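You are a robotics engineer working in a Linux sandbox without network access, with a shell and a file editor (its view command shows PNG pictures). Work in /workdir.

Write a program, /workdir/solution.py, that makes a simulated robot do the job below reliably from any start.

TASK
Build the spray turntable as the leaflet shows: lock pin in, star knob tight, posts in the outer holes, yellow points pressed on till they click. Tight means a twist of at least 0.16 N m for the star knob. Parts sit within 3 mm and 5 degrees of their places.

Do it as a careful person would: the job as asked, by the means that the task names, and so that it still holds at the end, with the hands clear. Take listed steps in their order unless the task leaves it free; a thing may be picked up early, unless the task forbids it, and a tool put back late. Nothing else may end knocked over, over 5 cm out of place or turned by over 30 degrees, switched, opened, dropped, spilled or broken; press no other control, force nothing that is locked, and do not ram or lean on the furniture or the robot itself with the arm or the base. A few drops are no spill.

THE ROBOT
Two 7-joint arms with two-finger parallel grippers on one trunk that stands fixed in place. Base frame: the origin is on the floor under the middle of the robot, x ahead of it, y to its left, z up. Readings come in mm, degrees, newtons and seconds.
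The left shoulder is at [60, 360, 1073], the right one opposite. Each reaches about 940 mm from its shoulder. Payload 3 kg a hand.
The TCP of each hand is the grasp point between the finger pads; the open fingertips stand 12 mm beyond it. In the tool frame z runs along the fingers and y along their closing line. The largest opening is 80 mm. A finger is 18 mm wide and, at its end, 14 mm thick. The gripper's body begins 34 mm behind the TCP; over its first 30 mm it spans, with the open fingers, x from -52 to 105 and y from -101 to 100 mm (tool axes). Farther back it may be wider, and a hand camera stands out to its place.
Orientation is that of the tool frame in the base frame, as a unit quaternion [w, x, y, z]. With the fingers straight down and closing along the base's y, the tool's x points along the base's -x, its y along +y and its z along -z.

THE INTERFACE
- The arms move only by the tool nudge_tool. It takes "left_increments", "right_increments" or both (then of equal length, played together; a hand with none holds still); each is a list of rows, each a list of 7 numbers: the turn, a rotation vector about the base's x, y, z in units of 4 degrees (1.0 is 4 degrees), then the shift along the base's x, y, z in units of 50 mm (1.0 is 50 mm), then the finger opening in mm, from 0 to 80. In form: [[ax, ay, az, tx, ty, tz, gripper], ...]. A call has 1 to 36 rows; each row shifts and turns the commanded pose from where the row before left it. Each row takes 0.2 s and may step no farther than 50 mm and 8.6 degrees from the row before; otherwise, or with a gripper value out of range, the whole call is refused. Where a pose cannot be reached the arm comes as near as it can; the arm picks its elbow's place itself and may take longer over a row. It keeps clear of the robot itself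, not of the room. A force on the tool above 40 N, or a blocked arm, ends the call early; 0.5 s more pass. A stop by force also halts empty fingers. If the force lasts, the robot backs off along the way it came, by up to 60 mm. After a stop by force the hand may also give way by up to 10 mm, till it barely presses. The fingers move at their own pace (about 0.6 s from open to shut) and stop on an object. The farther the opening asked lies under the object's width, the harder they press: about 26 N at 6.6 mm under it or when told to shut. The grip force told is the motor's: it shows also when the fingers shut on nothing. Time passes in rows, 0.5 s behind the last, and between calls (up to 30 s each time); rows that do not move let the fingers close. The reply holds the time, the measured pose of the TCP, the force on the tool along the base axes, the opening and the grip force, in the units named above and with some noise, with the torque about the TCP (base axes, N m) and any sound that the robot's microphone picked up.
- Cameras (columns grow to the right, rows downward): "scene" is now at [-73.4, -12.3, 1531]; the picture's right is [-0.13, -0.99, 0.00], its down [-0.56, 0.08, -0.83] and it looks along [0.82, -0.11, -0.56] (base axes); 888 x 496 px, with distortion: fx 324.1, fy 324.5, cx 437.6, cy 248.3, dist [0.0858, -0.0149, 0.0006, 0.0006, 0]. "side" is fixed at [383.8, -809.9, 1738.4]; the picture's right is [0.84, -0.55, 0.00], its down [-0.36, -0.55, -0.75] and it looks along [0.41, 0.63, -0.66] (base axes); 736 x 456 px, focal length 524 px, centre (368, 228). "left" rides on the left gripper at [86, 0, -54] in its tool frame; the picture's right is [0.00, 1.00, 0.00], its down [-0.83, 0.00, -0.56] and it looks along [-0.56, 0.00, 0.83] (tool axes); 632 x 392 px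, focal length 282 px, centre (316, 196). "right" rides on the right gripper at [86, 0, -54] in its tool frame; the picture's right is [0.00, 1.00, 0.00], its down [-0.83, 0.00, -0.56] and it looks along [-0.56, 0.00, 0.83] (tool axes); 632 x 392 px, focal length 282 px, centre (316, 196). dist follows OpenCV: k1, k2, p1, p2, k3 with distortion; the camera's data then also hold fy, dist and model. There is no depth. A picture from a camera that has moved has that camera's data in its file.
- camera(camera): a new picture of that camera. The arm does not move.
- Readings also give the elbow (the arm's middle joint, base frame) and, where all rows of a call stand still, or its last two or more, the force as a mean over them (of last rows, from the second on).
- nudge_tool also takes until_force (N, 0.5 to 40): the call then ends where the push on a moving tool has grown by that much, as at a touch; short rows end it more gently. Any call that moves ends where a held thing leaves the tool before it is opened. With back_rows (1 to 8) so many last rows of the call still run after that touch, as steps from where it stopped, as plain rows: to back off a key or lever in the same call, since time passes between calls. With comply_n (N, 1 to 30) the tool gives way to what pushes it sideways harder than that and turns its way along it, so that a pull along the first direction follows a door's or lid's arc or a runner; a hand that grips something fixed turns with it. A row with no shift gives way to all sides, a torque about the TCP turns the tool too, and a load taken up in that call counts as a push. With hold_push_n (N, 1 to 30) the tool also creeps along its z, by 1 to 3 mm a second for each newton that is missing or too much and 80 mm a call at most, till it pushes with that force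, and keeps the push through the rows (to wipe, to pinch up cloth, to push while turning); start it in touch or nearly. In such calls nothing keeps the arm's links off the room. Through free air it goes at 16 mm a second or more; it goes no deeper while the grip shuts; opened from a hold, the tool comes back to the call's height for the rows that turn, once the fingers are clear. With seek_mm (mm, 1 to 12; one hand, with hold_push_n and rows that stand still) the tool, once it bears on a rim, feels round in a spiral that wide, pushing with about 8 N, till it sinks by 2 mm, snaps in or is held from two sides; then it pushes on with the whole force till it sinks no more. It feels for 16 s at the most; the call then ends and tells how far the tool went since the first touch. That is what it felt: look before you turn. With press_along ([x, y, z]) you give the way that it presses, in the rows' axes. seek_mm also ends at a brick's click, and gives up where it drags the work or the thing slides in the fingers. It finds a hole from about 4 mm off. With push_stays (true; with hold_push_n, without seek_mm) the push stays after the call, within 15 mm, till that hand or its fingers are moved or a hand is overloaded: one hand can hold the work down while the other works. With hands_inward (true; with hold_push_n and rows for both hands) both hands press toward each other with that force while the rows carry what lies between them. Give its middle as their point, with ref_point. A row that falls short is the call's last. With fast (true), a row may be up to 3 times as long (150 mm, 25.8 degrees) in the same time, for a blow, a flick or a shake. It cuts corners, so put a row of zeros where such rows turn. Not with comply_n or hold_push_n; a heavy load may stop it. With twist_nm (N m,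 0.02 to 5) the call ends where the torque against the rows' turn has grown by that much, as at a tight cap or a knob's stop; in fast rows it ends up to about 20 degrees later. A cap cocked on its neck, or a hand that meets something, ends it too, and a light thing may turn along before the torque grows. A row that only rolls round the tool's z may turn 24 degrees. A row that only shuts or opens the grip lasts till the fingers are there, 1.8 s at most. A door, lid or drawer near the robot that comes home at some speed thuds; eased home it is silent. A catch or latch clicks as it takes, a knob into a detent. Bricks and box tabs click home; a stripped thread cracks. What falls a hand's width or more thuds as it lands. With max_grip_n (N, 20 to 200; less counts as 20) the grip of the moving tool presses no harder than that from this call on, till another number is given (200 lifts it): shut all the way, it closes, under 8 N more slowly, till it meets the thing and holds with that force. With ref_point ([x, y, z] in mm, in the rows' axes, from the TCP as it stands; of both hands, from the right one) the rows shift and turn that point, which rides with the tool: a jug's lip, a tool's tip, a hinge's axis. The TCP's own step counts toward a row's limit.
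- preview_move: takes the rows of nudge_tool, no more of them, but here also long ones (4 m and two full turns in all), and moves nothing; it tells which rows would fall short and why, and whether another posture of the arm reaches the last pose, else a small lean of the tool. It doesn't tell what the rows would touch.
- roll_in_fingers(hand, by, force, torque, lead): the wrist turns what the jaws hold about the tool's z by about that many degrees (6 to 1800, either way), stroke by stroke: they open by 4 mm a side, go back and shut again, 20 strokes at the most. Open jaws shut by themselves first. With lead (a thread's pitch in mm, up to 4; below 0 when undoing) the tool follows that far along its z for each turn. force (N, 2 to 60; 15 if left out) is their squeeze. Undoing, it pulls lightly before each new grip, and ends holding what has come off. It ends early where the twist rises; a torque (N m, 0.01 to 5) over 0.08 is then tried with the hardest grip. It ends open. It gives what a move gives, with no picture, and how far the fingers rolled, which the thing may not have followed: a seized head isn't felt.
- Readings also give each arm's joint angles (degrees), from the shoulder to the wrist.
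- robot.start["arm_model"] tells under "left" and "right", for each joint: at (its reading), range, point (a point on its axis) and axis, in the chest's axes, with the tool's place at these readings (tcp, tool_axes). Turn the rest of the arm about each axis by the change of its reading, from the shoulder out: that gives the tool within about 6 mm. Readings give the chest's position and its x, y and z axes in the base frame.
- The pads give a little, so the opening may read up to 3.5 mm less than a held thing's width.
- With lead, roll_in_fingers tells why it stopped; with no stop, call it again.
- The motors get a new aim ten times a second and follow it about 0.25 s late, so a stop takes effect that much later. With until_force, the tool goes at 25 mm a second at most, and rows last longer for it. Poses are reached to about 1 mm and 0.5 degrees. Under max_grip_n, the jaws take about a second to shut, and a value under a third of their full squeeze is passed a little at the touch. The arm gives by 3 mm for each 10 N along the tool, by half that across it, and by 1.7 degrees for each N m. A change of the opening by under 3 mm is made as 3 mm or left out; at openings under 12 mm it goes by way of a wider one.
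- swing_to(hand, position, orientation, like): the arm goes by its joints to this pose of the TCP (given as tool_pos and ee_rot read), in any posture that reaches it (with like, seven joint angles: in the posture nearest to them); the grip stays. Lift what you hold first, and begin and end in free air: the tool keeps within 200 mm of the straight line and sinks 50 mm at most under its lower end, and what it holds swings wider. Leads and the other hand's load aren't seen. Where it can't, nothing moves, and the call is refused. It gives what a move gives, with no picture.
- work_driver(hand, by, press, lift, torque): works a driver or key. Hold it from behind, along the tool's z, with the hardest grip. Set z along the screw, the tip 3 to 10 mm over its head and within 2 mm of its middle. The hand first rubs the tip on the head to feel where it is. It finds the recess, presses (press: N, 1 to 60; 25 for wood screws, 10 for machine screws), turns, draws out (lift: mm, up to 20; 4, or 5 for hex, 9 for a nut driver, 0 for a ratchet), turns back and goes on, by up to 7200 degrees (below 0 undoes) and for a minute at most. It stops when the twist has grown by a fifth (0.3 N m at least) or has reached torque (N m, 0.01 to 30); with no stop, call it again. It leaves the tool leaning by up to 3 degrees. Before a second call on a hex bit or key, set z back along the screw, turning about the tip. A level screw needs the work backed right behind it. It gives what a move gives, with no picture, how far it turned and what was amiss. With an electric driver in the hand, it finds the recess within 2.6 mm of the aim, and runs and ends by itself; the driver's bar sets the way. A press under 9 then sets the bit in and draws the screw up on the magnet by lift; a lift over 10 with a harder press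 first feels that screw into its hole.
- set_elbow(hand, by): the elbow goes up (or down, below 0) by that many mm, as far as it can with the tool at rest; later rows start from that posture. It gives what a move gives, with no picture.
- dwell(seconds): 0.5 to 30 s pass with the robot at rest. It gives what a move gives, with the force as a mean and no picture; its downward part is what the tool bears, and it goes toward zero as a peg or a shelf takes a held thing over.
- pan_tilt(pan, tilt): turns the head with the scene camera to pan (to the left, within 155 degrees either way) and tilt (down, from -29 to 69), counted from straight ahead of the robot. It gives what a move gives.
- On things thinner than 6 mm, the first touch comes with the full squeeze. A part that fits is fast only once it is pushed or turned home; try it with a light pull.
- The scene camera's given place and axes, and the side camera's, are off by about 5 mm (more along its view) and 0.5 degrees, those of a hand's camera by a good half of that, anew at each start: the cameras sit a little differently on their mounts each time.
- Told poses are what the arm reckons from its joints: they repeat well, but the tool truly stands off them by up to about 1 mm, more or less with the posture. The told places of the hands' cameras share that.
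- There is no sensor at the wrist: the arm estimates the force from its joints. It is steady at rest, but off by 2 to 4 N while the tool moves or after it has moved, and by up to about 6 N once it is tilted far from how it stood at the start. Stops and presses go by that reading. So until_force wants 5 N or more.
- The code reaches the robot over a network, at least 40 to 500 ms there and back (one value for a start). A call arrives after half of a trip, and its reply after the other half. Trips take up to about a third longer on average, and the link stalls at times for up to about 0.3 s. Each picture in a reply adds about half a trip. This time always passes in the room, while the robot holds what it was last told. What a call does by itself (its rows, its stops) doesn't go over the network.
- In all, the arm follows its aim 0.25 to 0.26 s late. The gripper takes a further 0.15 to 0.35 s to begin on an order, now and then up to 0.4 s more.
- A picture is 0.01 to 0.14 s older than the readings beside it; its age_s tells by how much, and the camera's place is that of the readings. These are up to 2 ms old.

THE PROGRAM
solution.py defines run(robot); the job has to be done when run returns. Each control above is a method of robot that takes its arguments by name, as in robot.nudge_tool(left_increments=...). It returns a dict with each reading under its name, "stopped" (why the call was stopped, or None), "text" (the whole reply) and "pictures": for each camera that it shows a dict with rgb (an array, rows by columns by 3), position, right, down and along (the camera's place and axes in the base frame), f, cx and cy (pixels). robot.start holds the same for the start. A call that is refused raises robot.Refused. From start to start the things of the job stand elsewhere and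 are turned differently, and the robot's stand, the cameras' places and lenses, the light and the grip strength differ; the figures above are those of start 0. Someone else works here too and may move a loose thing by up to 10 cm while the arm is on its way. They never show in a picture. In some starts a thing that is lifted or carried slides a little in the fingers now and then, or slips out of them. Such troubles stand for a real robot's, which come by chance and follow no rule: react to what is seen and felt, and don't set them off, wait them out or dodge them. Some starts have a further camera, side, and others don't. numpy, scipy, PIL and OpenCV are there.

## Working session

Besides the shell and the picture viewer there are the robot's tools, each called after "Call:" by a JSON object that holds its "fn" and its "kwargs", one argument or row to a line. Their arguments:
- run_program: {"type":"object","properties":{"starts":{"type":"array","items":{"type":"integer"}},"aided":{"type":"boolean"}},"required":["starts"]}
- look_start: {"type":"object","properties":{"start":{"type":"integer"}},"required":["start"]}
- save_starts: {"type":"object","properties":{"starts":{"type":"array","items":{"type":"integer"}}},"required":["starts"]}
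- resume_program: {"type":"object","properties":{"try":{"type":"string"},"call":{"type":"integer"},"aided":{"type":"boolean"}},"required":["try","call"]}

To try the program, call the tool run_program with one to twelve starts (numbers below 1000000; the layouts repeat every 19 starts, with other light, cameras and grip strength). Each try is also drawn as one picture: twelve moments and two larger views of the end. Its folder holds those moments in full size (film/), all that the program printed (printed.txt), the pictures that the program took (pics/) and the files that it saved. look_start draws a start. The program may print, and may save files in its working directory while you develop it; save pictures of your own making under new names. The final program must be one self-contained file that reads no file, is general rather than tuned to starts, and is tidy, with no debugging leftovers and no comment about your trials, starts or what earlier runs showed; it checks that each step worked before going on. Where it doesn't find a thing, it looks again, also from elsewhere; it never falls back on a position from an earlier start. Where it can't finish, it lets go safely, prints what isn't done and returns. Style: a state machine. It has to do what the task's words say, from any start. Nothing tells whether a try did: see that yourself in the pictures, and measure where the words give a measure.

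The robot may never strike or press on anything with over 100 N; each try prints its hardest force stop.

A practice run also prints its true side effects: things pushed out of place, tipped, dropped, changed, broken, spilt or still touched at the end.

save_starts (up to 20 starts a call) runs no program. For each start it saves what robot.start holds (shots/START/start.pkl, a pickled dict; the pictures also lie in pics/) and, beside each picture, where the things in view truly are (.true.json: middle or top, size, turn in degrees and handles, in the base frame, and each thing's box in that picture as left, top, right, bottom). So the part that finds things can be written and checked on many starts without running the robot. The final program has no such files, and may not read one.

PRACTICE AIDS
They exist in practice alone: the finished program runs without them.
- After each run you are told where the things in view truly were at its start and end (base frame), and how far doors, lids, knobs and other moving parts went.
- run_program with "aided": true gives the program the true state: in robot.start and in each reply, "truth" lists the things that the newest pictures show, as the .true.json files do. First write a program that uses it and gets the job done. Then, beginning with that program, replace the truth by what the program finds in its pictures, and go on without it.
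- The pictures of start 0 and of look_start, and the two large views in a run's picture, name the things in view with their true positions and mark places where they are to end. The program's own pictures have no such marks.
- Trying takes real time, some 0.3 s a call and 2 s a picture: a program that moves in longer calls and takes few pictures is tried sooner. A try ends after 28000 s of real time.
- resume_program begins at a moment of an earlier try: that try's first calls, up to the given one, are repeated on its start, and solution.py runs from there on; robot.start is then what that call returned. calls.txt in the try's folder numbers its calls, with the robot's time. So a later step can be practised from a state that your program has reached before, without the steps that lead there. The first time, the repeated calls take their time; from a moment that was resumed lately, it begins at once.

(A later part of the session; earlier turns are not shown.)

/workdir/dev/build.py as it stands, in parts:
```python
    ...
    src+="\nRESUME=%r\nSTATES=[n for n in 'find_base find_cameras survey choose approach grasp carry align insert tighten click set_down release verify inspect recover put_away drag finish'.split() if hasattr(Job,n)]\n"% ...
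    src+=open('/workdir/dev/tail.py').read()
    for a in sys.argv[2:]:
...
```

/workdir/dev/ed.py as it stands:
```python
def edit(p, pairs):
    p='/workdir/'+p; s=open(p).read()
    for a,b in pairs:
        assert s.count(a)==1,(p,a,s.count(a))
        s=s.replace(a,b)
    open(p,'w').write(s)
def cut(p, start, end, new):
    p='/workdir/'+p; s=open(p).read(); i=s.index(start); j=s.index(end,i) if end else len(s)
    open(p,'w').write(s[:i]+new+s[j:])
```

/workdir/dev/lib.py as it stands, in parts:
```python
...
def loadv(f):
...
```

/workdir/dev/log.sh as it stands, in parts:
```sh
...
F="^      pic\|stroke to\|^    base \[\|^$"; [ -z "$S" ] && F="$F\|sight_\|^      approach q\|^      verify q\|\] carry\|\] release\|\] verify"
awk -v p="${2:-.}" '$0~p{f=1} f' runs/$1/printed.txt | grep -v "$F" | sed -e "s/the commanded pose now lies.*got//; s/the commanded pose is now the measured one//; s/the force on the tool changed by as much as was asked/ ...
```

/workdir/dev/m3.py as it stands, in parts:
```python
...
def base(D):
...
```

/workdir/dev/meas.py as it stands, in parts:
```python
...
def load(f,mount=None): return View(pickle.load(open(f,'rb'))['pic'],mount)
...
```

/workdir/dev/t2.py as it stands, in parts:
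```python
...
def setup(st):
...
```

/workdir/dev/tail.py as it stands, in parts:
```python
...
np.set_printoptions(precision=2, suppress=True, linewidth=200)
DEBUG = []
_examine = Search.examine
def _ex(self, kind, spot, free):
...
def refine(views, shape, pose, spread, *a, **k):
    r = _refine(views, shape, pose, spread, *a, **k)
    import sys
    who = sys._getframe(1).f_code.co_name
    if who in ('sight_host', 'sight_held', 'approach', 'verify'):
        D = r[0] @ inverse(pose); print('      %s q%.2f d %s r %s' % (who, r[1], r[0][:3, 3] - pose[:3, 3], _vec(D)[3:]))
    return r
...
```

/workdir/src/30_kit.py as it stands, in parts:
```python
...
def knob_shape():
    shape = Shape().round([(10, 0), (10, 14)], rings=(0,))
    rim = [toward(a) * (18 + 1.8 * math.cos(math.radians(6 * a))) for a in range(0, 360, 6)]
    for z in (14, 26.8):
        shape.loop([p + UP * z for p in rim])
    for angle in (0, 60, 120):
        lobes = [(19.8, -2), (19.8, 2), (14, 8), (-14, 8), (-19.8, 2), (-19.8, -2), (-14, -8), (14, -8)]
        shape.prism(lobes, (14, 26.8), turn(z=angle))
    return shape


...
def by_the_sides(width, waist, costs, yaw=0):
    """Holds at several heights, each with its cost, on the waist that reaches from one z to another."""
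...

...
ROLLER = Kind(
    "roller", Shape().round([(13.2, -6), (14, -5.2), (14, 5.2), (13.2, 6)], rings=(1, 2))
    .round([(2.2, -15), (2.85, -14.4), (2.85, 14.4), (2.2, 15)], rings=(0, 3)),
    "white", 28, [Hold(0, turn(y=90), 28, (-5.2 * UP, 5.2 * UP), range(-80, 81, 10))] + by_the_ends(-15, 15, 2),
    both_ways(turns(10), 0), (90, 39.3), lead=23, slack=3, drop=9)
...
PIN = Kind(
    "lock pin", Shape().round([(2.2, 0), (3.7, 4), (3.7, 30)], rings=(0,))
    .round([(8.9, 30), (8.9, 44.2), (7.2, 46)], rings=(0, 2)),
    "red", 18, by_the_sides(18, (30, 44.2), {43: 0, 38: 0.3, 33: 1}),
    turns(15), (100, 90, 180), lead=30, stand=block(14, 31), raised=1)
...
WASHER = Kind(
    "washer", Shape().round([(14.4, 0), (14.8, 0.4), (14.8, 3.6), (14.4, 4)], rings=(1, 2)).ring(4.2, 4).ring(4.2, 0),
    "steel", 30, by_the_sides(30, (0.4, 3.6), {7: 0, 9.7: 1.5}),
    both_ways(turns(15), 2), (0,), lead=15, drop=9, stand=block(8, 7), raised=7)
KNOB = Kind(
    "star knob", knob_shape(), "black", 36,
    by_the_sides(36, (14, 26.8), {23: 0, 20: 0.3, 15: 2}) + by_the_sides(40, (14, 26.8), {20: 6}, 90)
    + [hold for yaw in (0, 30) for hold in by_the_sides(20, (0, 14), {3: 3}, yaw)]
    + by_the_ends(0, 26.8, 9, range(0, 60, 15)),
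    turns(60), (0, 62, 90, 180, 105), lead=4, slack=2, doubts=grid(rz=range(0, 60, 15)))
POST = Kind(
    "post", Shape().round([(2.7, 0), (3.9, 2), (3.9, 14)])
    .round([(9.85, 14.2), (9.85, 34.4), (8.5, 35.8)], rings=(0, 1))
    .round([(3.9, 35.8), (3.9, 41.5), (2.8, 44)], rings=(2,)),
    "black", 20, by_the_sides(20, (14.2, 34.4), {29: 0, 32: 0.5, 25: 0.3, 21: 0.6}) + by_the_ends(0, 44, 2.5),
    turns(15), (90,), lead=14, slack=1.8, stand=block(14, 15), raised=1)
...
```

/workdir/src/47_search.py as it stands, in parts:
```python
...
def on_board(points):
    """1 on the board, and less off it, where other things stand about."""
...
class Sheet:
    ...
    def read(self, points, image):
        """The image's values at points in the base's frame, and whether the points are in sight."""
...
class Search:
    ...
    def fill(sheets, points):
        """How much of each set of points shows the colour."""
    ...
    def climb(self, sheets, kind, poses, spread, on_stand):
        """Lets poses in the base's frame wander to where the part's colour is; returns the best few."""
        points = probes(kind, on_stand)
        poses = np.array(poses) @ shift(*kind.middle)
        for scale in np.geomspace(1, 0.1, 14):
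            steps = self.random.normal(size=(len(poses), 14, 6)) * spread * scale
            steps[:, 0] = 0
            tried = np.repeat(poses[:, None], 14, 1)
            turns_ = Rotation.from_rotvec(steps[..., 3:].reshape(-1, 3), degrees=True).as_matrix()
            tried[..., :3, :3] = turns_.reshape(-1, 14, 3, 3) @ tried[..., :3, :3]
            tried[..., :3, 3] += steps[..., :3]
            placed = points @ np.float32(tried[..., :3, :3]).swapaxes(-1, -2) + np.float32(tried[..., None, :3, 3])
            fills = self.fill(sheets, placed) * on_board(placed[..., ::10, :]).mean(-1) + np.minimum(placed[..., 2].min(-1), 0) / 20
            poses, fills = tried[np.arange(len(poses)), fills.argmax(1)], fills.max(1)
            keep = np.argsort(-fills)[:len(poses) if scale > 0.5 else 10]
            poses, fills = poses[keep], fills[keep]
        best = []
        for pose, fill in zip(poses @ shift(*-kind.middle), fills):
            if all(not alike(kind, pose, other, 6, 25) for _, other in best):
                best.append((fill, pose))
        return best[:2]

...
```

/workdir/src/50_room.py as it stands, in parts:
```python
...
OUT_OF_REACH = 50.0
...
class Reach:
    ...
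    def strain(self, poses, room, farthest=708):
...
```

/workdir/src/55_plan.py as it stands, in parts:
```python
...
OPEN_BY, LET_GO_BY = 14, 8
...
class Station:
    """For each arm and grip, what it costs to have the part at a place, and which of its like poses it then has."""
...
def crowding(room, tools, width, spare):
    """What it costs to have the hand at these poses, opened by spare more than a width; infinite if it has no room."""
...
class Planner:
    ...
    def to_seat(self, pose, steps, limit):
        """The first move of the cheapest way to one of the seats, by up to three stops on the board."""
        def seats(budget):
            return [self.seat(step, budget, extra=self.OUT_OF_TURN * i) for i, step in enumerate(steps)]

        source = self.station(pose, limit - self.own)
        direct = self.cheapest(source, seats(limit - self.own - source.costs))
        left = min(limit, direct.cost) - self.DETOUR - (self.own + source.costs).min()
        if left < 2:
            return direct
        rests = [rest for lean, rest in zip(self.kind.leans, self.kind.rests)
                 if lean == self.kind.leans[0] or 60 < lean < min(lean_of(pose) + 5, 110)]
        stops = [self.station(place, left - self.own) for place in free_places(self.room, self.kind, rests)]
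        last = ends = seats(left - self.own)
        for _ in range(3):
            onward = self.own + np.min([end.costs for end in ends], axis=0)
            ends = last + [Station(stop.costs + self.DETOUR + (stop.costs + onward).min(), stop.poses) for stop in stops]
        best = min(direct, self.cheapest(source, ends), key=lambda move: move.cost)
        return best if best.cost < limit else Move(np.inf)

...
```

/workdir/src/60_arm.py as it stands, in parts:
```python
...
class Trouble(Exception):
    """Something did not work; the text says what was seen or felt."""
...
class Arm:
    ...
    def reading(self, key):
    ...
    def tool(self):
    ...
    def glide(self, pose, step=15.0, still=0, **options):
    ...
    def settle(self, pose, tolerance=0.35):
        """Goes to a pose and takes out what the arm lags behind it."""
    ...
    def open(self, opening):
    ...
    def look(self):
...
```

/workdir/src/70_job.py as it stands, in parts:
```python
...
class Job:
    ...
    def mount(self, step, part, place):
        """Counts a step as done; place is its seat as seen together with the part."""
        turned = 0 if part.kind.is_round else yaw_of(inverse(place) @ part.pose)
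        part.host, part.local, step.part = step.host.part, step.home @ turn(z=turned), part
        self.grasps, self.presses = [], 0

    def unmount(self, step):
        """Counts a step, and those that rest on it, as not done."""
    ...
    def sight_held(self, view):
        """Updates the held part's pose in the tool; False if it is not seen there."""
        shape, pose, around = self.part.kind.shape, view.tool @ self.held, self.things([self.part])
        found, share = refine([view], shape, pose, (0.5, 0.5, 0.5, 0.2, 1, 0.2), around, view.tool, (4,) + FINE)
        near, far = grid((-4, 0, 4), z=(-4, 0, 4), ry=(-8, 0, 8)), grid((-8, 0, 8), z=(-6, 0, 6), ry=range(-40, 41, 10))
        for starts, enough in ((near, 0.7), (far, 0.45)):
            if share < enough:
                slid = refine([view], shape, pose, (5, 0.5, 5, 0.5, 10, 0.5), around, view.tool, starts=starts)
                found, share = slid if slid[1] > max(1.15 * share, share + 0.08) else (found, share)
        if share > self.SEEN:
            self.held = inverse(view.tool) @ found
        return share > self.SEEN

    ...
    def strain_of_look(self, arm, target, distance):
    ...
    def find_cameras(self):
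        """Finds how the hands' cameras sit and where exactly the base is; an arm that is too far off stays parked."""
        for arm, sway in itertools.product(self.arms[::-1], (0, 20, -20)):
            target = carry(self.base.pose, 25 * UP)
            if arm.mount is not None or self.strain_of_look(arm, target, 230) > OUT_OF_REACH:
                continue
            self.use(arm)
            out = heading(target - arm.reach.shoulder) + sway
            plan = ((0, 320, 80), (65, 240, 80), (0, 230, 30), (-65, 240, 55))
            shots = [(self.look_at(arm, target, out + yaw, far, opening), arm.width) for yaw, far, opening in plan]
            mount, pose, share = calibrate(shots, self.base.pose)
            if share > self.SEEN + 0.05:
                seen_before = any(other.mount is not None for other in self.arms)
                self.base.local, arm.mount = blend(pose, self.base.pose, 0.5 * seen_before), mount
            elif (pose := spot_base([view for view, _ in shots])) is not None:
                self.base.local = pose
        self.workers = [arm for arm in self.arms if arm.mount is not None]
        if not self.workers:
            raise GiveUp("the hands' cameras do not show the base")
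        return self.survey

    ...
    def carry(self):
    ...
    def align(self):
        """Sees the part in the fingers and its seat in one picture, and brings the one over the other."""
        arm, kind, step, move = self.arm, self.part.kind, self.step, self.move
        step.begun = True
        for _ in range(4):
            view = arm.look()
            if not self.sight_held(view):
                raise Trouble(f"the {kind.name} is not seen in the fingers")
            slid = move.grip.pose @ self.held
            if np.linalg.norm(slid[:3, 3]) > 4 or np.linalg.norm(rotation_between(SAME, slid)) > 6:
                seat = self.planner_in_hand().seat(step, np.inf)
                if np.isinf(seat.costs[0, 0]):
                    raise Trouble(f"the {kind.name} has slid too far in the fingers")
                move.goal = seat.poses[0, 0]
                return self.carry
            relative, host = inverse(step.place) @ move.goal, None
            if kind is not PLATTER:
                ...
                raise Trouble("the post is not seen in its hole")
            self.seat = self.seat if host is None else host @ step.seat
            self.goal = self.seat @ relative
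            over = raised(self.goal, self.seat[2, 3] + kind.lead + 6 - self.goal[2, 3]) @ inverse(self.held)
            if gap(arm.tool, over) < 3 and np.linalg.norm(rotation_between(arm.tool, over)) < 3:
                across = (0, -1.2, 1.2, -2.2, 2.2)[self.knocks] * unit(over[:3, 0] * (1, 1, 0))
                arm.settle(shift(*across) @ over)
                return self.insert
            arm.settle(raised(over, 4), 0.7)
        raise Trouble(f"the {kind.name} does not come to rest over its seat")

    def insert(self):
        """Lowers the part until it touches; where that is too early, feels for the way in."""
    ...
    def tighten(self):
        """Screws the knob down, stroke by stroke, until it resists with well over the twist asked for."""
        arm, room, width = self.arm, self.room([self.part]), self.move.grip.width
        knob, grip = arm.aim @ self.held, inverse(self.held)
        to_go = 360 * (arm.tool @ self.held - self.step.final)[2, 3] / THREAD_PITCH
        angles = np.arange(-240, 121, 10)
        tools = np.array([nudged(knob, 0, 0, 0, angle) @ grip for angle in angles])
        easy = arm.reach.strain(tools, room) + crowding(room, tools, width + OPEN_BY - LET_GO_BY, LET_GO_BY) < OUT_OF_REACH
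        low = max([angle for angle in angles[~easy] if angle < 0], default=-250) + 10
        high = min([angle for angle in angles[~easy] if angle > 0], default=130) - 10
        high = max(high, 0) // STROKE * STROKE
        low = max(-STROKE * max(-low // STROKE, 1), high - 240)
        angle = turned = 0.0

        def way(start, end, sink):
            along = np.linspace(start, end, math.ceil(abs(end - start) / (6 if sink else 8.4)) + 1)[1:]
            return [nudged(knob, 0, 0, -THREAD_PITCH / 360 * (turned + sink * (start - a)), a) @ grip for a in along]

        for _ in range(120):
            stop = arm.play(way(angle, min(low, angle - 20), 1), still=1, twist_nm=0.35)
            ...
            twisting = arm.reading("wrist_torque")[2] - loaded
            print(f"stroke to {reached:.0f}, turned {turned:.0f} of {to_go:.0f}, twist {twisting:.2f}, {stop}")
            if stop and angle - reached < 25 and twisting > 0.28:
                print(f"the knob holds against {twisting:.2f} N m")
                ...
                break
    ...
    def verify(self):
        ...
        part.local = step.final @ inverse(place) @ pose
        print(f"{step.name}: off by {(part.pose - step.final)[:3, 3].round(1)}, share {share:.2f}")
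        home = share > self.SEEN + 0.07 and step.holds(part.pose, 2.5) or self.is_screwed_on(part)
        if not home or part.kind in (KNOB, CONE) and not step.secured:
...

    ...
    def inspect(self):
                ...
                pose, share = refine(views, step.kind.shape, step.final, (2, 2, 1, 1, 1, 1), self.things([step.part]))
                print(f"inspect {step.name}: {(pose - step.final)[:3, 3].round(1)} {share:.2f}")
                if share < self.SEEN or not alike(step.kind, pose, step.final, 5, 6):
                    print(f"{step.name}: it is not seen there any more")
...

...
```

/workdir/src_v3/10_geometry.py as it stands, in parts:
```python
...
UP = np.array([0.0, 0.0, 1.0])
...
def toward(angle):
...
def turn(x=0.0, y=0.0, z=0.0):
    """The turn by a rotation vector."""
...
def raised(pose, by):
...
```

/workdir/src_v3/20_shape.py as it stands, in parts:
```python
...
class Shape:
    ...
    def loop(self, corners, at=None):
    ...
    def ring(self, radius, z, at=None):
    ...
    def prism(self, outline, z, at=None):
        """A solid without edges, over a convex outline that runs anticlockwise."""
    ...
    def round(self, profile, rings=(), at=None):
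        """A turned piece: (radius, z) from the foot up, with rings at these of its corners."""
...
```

View /workdir/pics/a.png

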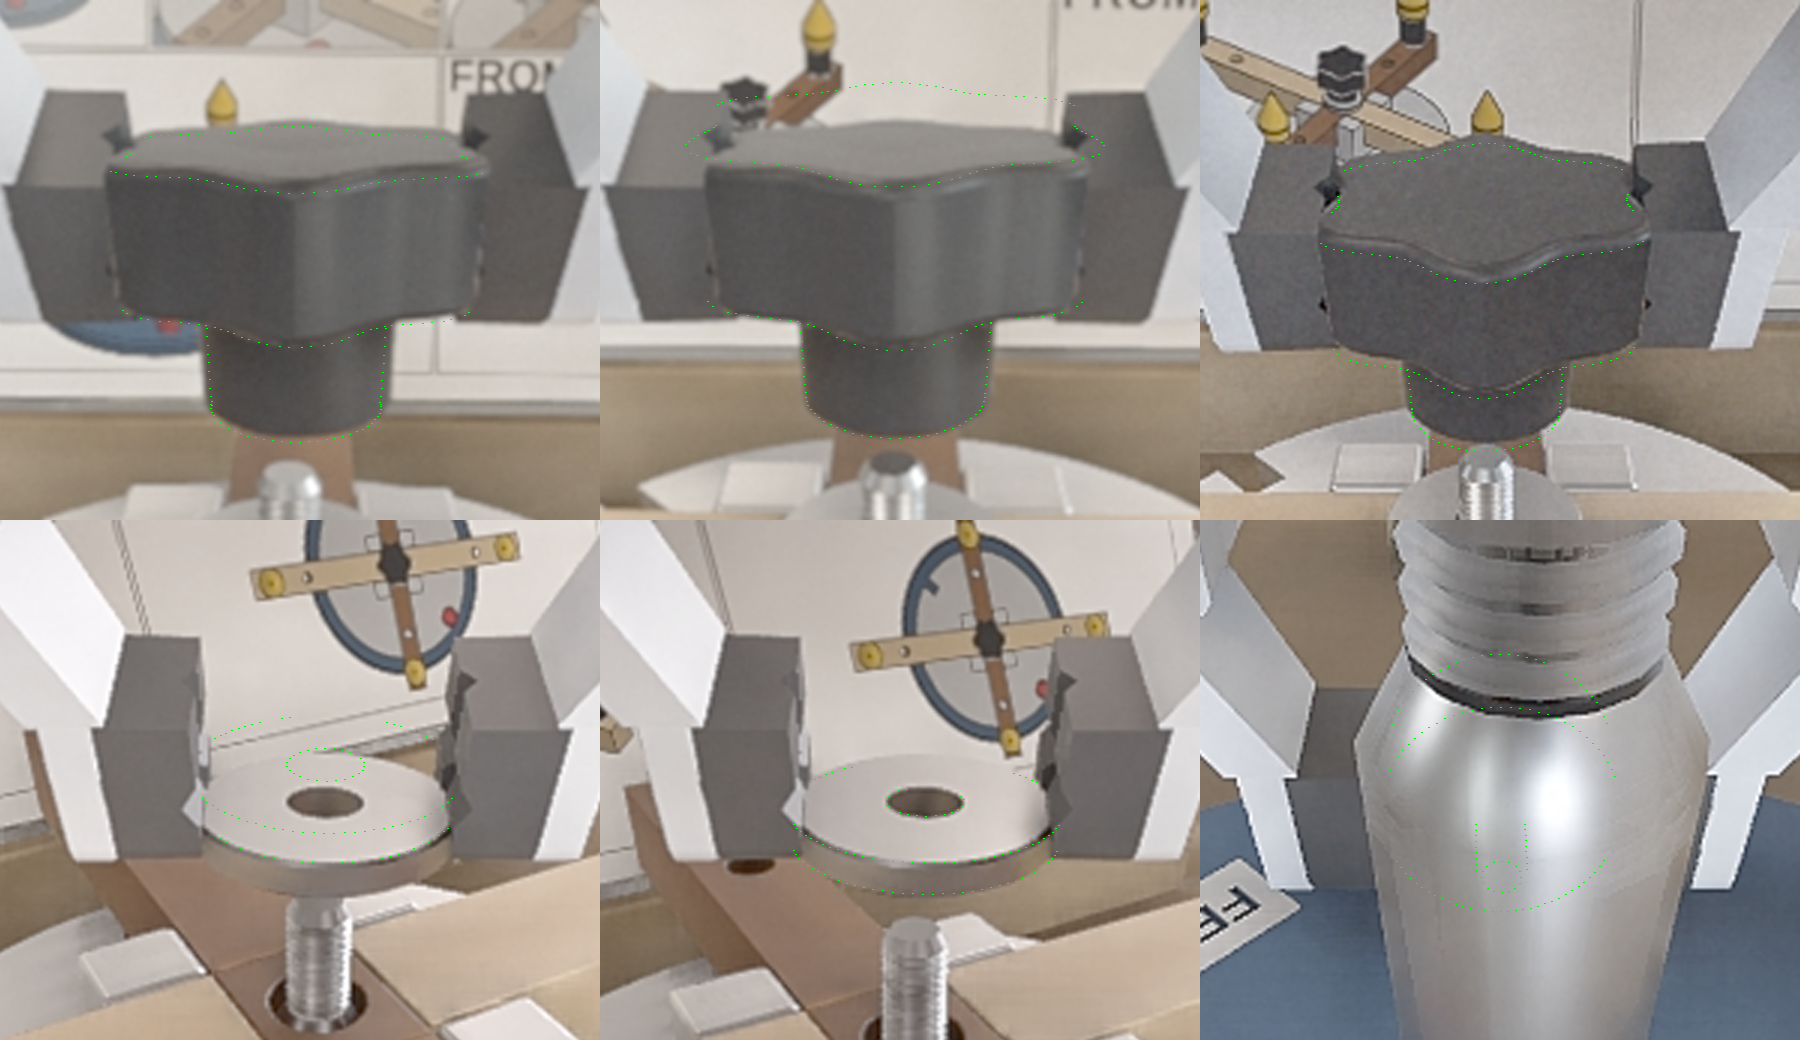

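```bash
cd /workdir; cat > dev/t13.py <<'EOF'
exec(open('/workdir/dev/lib.py').read())
S=[]
for f in sorted(glob.glob('/workdir/runs/017_*/v*.pkl')):
    d=pickle.load(open(f,'rb'))
    if d['kind']!='star knob' or d['state'] not in('align','approach','verify'): continue
    T=[t for t in d['truth'] or [] if t['name']=='star knob']
    if not T: continue
    v,d=loadv(f)
    pose=v.tool@d['held'] if d['held'] is not None else [p for n,p in d['parts'] if n=='star knob'][0]
    if d['state']=='verify' or np.linalg.norm(carry(pose,KNOB.middle)-T[0]['centre'])>2.5: continue
    S.append((v,pose,d['state']))
S=S[::max(1,len(S)//18)]; print(len(S),[s[2][:2] for s in S])
def shape(r0,r1,z0,zl,zu,R,A,Ru,A2):
    s=Shape().round([(r0,z0),(r1,14)],rings=(0,))
    for z,r in ((zl,R),(zu,Ru)):
        s.loop([toward(a)*(r+A*math.cos(math.radians(6*a))+A2*math.cos(math.radians(12*a)))+UP*z for a in range(0,360,6)])
    for angle in (0,60,120):
        s.prism([(19.5,-2),(19.5,2),(14,7.7),(-14,7.7),(-19.5,2),(-19.5,-2),(-14,-7.7),(14,-7.7)],(zl,zu),turn(z=angle))
    return s
def score(p,verbose=False):
    s=shape(*p); q=[refine([v],s,pose,(.7,.7,.7,.5,.5,2),(),None,(4,3,2,2))[1] for v,pose,_ in S]
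    if verbose: print(np.round(q,2))
    return np.mean(q)
p=np.array([10,10,0,14,26.8,18,1.8,18,0]); best=score(p,True); print(best)
for step in (0.5,0.5,0.25,0.25):
    for i in range(len(p)):
        for sg in (1,-1):
            q=p.copy(); q[i]+=sg*step*(0.5 if i in(6,8) else 1); sc=score(q)
            if sc>best+0.002: p,best=q,sc; break
    print(p,best)
score(p,True)
EOF
time python3 dev/t13.py
```

```text
21 ['ap', 'ap', 'al', 'ap', 'al', 'al', 'ap', 'al', 'ap', 'ap', 'al', 'ap', 'al', 'ap', 'al', 'ap', 'ap', 'al', 'ap', 'ap', 'al']
[0.71 0.72 0.31 0.76 0.34 0.41 0.61 0.4  0.76 0.69 0.41 0.58 0.22 0.59 0.22 0.61 0.73 0.4  0.74 0.64 0.48]
0.5401004358597351
[10.5 10.5  0.5 14.5 26.8 18.   1.8 18.   0. ] 0.6836787966931355
[10.5 11.   1.  14.5 26.8 18.   1.8 18.   0. ] 0.7087580892757098
[10.75 11.    1.   14.5  26.55 18.    1.68 18.    0.  ] 0.7315594727206381
[10.75 11.    1.   14.5  26.55 18.    1.68 18.    0.  ] 0.7315594727206381
[0.79 0.8  0.7  0.81 0.74 0.73 0.73 0.63 0.8  0.8  0.78 0.68 0.53 0.76 0.53 0.76 0.79 0.74 0.81 0.74 0.7 ]
real	0m9.600s
user	0m8.976s
sys	0m0.450s
```

```bash
cd /workdir; cat > /tmp/e3.py <<'EOF'
exec(open('/workdir/dev/ed.py').read())
edit('src/30_kit.py',[
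('''    shape = Shape().round([(10, 0), (10, 14)], rings=(0,))
    rim = [toward(a) * (18 + 1.8 * math.cos(math.radians(6 * a))) for a in range(0, 360, 6)]
    for z in (14, 26.8):''','''    shape = Shape().round([(10, 0), (10.8, 1), (11, 14.5)], rings=(1,))
    rim = [toward(a) * (18 + 1.7 * math.cos(math.radians(6 * a))) for a in range(0, 360, 6)]
    for z in (14.5, 26.55):'''),
('''        lobes = [(19.8, -2), (19.8, 2), (14, 8), (-14, 8), (-19.8, 2), (-19.8, -2), (-14, -8), (14, -8)]
        shape.prism(lobes, (14, 26.8), turn(z=angle))''','''        lobes = [(19.5, -2), (19.5, 2), (14, 7.7), (-14, 7.7), (-19.5, 2), (-19.5, -2), (-14, -7.7), (14, -7.7)]
        shape.prism(lobes, (14.5, 26.55), turn(z=angle))'''),
('by_the_sides(20, (0, 14), {3: 3}, yaw)','by_the_sides(22, (0, 14), {3: 3}, yaw)'),
])
edit('src/70_job.py',[('slid[1] > max(1.15 * share, share + 0.08)','slid[1] > max(1.15 * share, share + 0.08, 0.44)')])
EOF
python3 /tmp/e3.py; cat > dev/t13.py <<'EOF'
exec(open('/workdir/dev/lib.py').read())
def washer(r,c,h,hole): return Shape().round([(r-c,0),(r,c),(r,h-c),(r-c,h)],rings=(1,2)).ring(hole,h).ring(hole,0)
def roller(r,h,a,l): return Shape().round([(r-.8,-h-.8),(r,-h),(r,h),(r-.8,h+.8)],rings=(1,2)).round([(a-.65,-l),(a,.6-l),(a,l-.6),(a-.65,l)],rings=(0,3))
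def post(r,z0,z1,rs,zt,rt): return Shape().round([(2.7,0),(3.9,2),(3.9,14)]).round([(r,z0),(r,z1),(8.5,35.8)],rings=(0,1)).round([(rs,35.8),(rs,41.5),(rt,zt)],rings=(2,))
def cone(r,z,rt,zt,z0): return Shape().round([(r,z0),(r,z),(rt,zt)],rings=(0,))
def pin(r,z0,z1,rt,zt,rs): return Shape().round([(2.2,0),(rs,4),(rs,30)],rings=(0,)).round([(r,z0),(r,z1),(rt,zt)],rings=(0,2))
JOBS=[(WASHER,'thick washer',washer,[14.8,.4,4,4.2]),(ROLLER,'nylon roller',roller,[14,5.2,2.85,15]),(POST,'riser post',post,[9.85,14.2,34.4,3.9,44,2.8]),(PIN,'lock pin',pin,[8.9,30,44.2,7.2,46,3.7])]
D=[(f,pickle.load(open(f,'rb'))) for f in sorted(glob.glob('/workdir/runs/017_*/v*.pkl')) if 'start20' not in f]
D=[(f,{k:d[k] for k in('kind','state','truth','held','parts')}) for f,d in D if d['state'] in('align','approach')]
for kind,name,shape,p in JOBS:
    S=[]
    for f,d in D:
        T=[t for t in d['truth'] or [] if t['name']==name]
        if d['kind']!=kind.name or not T: continue
        S.append((f,T))
    out=[]
    for f,T in S[::max(1,len(S)//26)]:
        v,d=loadv(f)
        pose=v.tool@d['held'] if d['held'] is not None else min([p for n,p in d['parts'] if n==kind.name],key=lambda p:np.linalg.norm(p[:3,3]-v.tool[:3,3]))
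        pose,q=refine([v],kind.shape,pose,(.7,.7,.7,.5,.5,2),(),None,(5,4,3,2))
        if q>0.4: out.append((v,pose))
    def score(p):
        s=shape(*p); return np.mean([refine([v],s,pose,(.4,.4,.4,.5,.5,1),(),None,(3,2,2))[1] for v,pose in out])
    p=np.array(p,float); best=b0=score(p)
    for step in (0.3,0.3,0.15):
        for i in range(len(p)):
            for sg in (1,-1):
                q=p.copy(); q[i]+=sg*step; sc=score(q)
                if sc>best+0.003: p,best=q,sc; break
    print(kind.name,len(out),p,'%.3f -> %.3f'%(b0,best))
EOF
time python3 dev/t13.py
```

```text
washer 17 [14.65  0.1   4.    4.2 ] 0.663 -> 0.675
roller 27 [14.    5.2   2.85 15.3 ] 0.697 -> 0.702
post 37 [10.   14.5  34.4   3.9  43.85  2.8 ] 0.719 -> 0.747
lock pin 21 [ 8.9  29.7  44.2   7.05 46.    3.85] 0.635 -> 0.694
real	0m17.116s
user	0m16.792s
sys	0m0.377s
```

```bash
cd /workdir; cat > /tmp/e4.py <<'EOF'
exec(open('/workdir/dev/ed.py').read())
edit('src/30_kit.py',[
('[(14.4, 0), (14.8, 0.4), (14.8, 3.6), (14.4, 4)]','[(14.5, 0), (14.7, 0.2), (14.7, 3.8), (14.5, 4)]'),
('[(9.85, 14.2), (9.85, 34.4), (8.5, 35.8)]','[(10, 14.4), (10, 34.4), (8.5, 35.8)]'),
('[(2.2, 0), (3.7, 4), (3.7, 30)]','[(2.2, 0), (3.85, 4), (3.85, 29.8)]'),
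('[(8.9, 30), (8.9, 44.2), (7.2, 46)]','[(8.9, 29.8), (8.9, 44.2), (7.05, 46)]'),
])
J='src/70_job.py'
edit(J,[
('''        step.begun = True
        for _ in range(4):
            view = arm.look()
            if not self.sight_held(view):
                raise Trouble(f"the {kind.name} is not seen in the fingers")
''','''        step.begun, view = True, arm.look()
        if not self.sight_held(view):
            arm.glide(raised(arm.aim, 35), still=2)
            view = arm.look()
            if not self.sight_held(view):
                raise Trouble(f"the {kind.name} is not seen in the fingers")
        for _ in range(4):
'''),
('''            arm.settle(raised(over, 4), 0.7)
''','''            arm.settle(raised(over, 4), 0.7)
            view = arm.look()
            self.sight_held(view)
'''),
('''            print(f"stroke to {reached:.0f}, turned {turned:.0f} of {to_go:.0f}, twist {twisting:.2f}, {stop}")
''',''),
('''        print(f"{step.name}: off by {(part.pose - step.final)[:3, 3].round(1)}, share {share:.2f}")
''',''),
('''                print(f"inspect {step.name}: {(pose - step.final)[:3, 3].round(1)} {share:.2f}")
''',''),
('''        self.grasps, self.presses = [], 0
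''','''        self.grasps, self.presses = [], 0
        print(f"done: {step.name}")
'''),
])
edit('dev/tail.py',[
("DEBUG = []\n","""import builtins as _b
_LOG = open('log.txt', 'w')
def print(*a, **k):
    _b.print(*a, file=_LOG, flush=True)
    if a and isinstance(a[0], str) and not a[0].startswith((' ', '[', 'done')): _b.print(str(a[0])[:70])
_open = Arm.open
def _op(self, o):
    t = self.reading('wrist_torque')[2]; _open(self, o)
    if getattr(self.robot, 'state', '') == 'tighten': print('  stroke to w%.1f z%.1f twist %.2f' % (self.width, self.tool[2, 3], self.reading('wrist_torque')[2] - t))
Arm.open = _op
DEBUG = []
"""),
("('sight_host', 'sight_held', 'approach', 'verify')","('sight_host', 'sight_held', 'approach', 'verify', 'inspect')"),
])
edit('dev/log.sh',[('runs/$1/printed.txt','$(ls runs/$1/log.txt runs/$1/printed.txt 2>/dev/null | head -1)')])
EOF
python3 /tmp/e4.py; python3 dev/build.py dev; awk 'length>120{print FILENAME": "FNR}' src/*.py; cat dev/t2.py | head -30
```

```text
2174 lines
src/47_search.py: 146
src/55_plan.py: 146
src/70_job.py: 372
exec(open('/workdir/dev/lib.py').read())
class R: pass
def setup(st):
    r=R(); r.start=pickle.load(open('/workdir/shots/%d/start.pkl'%st,'rb')); j=Job(r); B=true_base(st)
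    j.base=Part(BASE,B); j.steps=leaflet_steps(j.base); j.parts=[j.base]+[Part(k,p) for k,p in true_parts(B)]
    j.stands=[(p.kind.stand,raised(p.pose,-p.kind.raised)) for p in j.parts if p.kind.stand]
    for a in j.arms: a.fee=0
    return j
d=lambda T:'%4.0f/%2.0f'%(yaw_and_lean(T)[0],np.linalg.norm(yaw_and_lean(T)[1]))
if __name__=='__main__' and 'NORUN' not in globals():
  for st in map(int,sys.argv[1:]):
    j=setup(st); print('start',st)
    while any(s.part is None for s in j.steps):
        t0=time.time(); r=j.choose(); m=j.move
        if r!=j.approach: print(j.step.name,r.__name__); break
        print('  %-26s %-5s %4.1f'%(j.step.name,m.arm.name,m.cost),m.grip.pose[:3,3].round(1),d(m.source@m.grip.pose),'->',d(m.goal@m.grip.pose),'' if m.step else 'DETOUR %s'%carry(inverse(j.base.pose),m.goal[:3,3]),'drop %.0f'%(m.goal-j.step.place)[2,3] if m.step else '','%.1fs'%(time.time()-t0))
        j.part.local=m.goal
        if m.step: j.mount(j.step,j.part,j.step.final)
```

```bash
cd /workdir; cat > /tmp/e5.py <<'EOF'
exec(open('/workdir/dev/ed.py').read())
edit('src/47_search.py',[('''            fills = self.fill(sheets, placed) * on_board(placed[..., ::10, :]).mean(-1) + np.minimum(placed[..., 2].min(-1), 0) / 20
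''','''            sunk = np.maximum(-placed[..., 2].min(-1), 0)
            fills = self.fill(sheets, placed) * on_board(placed[..., ::10, :]).mean(-1) - sunk / 20
''')])
edit('src/55_plan.py',[('''            ends = last + [Station(stop.costs + self.DETOUR + (stop.costs + onward).min(), stop.poses) for stop in stops]
''','''            ends = last + [Station(at.costs + self.DETOUR + (at.costs + onward).min(), at.poses) for at in stops]
''')])
edit('src/70_job.py',[('''        easy = arm.reach.strain(tools, room) + crowding(room, tools, width + OPEN_BY - LET_GO_BY, LET_GO_BY) < OUT_OF_REACH
''','''        costs = arm.reach.strain(tools, room) + crowding(room, tools, width + OPEN_BY - LET_GO_BY, LET_GO_BY)
        easy = costs < OUT_OF_REACH
''')])
edit('dev/t2.py',[("    for a in j.arms: a.fee=0\n","    j.workers=[a for a in j.arms if j.strain_of_look(a,carry(B,25*UP),230)<OUT_OF_REACH]\n")])
EOF
python3 /tmp/e5.py; python3 - <<'EOF'
NORUN=1
exec(open('/workdir/dev/t2.py').read())
for st in (0,1,2,3,6,7,9,10,11,12,16):
    j=setup(st); print(st,[round(j.strain_of_look(a,carry(j.base.pose,25*UP),230),1) for a in j.arms],end='; ')
EOF
echo; python3 dev/t2.py 0 2 11| grep -v "^done" | cut -c1-120 | grep -v "post\|point"; python3 dev/build.py dev
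```

```text
0 [np.float64(1.5), np.float64(0.5)]; 1 [np.float64(0.0), np.float64(0.0)]; 2 [np.float64(4.5), np.float64(0.0)]; 3 [np.float64(0.0), np.float64(0.0)]; 6 [np.float64(0.7), np.float64(0.0)]; 7 [np.float64(0.5), np.float64(0.0)]; 9 [np.float64(0.1), np.float64(0.0)]; 10 [np.float64(0.5), np.float64(0.0)]; 11 [np.float64(1.5), np.float64(0.5)]; 12 [np.float64(0.5), np.float64(0.5)]; 16 [np.float64(0.0), np.float64(0.1)]; 
start 0
  roller 1 in its fork       right  6.9 [3.  0.  0.5]    0/10 ->   -1/14  drop 9 0.4s
  roller 2 in its fork       left   3.8 [5.4 0.  1. ]    0/10 ->  -91/14  drop 2 0.1s
  roller 3 in its fork       right  6.2 [2.8 0.  1. ]    0/20 ->   90/20  drop 0 0.1s
  roller 4 in its fork       left   2.2 [3.  0.  0.5]    0/10 ->   -0/10  drop 0 0.1s
  bushing on the spindle     left   7.3 [ 0.  0. 40.]    0/20 ->  -30/20  drop 17 0.7s
  platter on the bushing     left   9.2 [-2.8  0.  29.8]    0/30 ->    0/30  drop 0 0.4s
  lock pin in                right  7.9 [-1.   0.  45.8]   45/20 ->   45/20  drop 0 0.4s
  long arm in the hub        right  4.7 [42.  0. 17.]    0/10 ->   90/10  drop 0 0.1s
  short arm in the hub       right  2.6 [42.  0. 17.]    0/ 0 ->  180/ 0  drop 0 0.2s
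  washer on the spindle      left  12.8 [0.  0.  9.7]  -15/20 ->  -30/20  drop 9 0.2s
  star knob tight            left   6.6 [ 0.  0. 20.]  -30/20 ->    0/20  drop 0 0.6s
start 2
  roller 1 in its fork       right  1.3 [3. 0. 0.]  -45/ 0 ->  -45/ 0  drop 0 0.2s
  roller 2 in its fork       right  2.3 [3. 0. 0.]  -45/ 0 ->   45/ 0  drop 0 0.1s
  roller 3 in its fork       right  2.9 [3. 0. 0.]  -45/ 0 -> -135/10  drop 2 0.1s
  roller 4 in its fork       right  7.8 [5.4 0.  1. ]  135/10 ->  135/10  drop 8 0.1s
  bushing on the spindle     right  2.2 [ 0.  0. 40.]   15/ 0 ->  -45/ 0  drop 12 0.3s
  platter on the bushing     right  2.9 [ 0.  0. 25.]   45/10 ->   45/10  drop 0 0.0s
  lock pin in                right  4.6 [ 0.5  0.  46. ]  -15/10 ->  -45/10  drop 0 0.1s
  long arm in the hub        right  0.9 [42.  0. 14.]  -45/ 0 ->   45/ 0  drop 0 0.1s
  short arm in the hub       right  1.1 [42.  0. 17.]  -45/ 0 ->  -45/ 0  drop 0 0.1s
  washer on the spindle      right  2.5 [0. 0. 7.]   -0/ 0 ->  -45/ 0  drop 9 0.1s
  star knob tight            right  0.1 [ 0.  0. 23.]  -15/ 0 ->   15/ 0  drop 0 0.1s
start 11
  roller 1 in its fork       right 19.2 [7.9 0.  1.4]   -1/14 ->   -1/14  drop 4 0.5s
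  roller 2 in its fork       left   3.0 [3.  0.  0.5]    0/10 ->  -90/10  drop 0 0.1s
  roller 3 in its fork       right 11.1 [4.8 0.  2.8]    0/30 ->   90/30  drop 0 0.2s
  roller 4 in its fork       left   1.9 [3.  0.  0.5]    0/10 ->   -0/10  drop 0 0.1s
  bushing on the spindle     left   5.4 [ 0.  0. 40.]    0/20 ->  -30/20  drop 17 0.1s
  platter on the bushing     left   7.5 [-2.7  0.  32.5]    0/20 ->    0/20  drop 0 0.0s
  lock pin in                left   4.9 [-0.5  0.  46. ]   45/10 ->  -30/10  drop 0 0.0s
  long arm in the hub        right  6.3 [42.  0. 17.]    0/20 ->   90/20  drop 0 0.0s
  short arm in the hub       right  3.1 [42.  0. 17.]    0/ 0 ->  180/ 0  drop 0 0.0s
  washer on the spindle      left   8.3 [0. 0. 7.]    0/10 ->  -30/10  drop 9 0.1s
  star knob tight            left   4.1 [ 0.  0. 23.]  -30/20 ->    0/20  drop 0 0.1s
2176 lines
```

```bash
cd /workdir; cat > /tmp/e6.py <<'EOF'
exec(open('/workdir/dev/ed.py').read())
edit('src/70_job.py',[('''            if arm.mount is not None or self.strain_of_look(arm, target, 230) > OUT_OF_REACH:
''','''            easiest = min(self.strain_of_look(other, target, 230) for other in self.arms)
            if arm.mount is not None or self.strain_of_look(arm, target, 230) > easiest + 2.5:
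''')])
edit('dev/t2.py',[('230)<OUT_OF_REACH','230)<3')])
EOF
python3 /tmp/e6.py; python3 dev/build.py dev
```

```text
2177 lines
```

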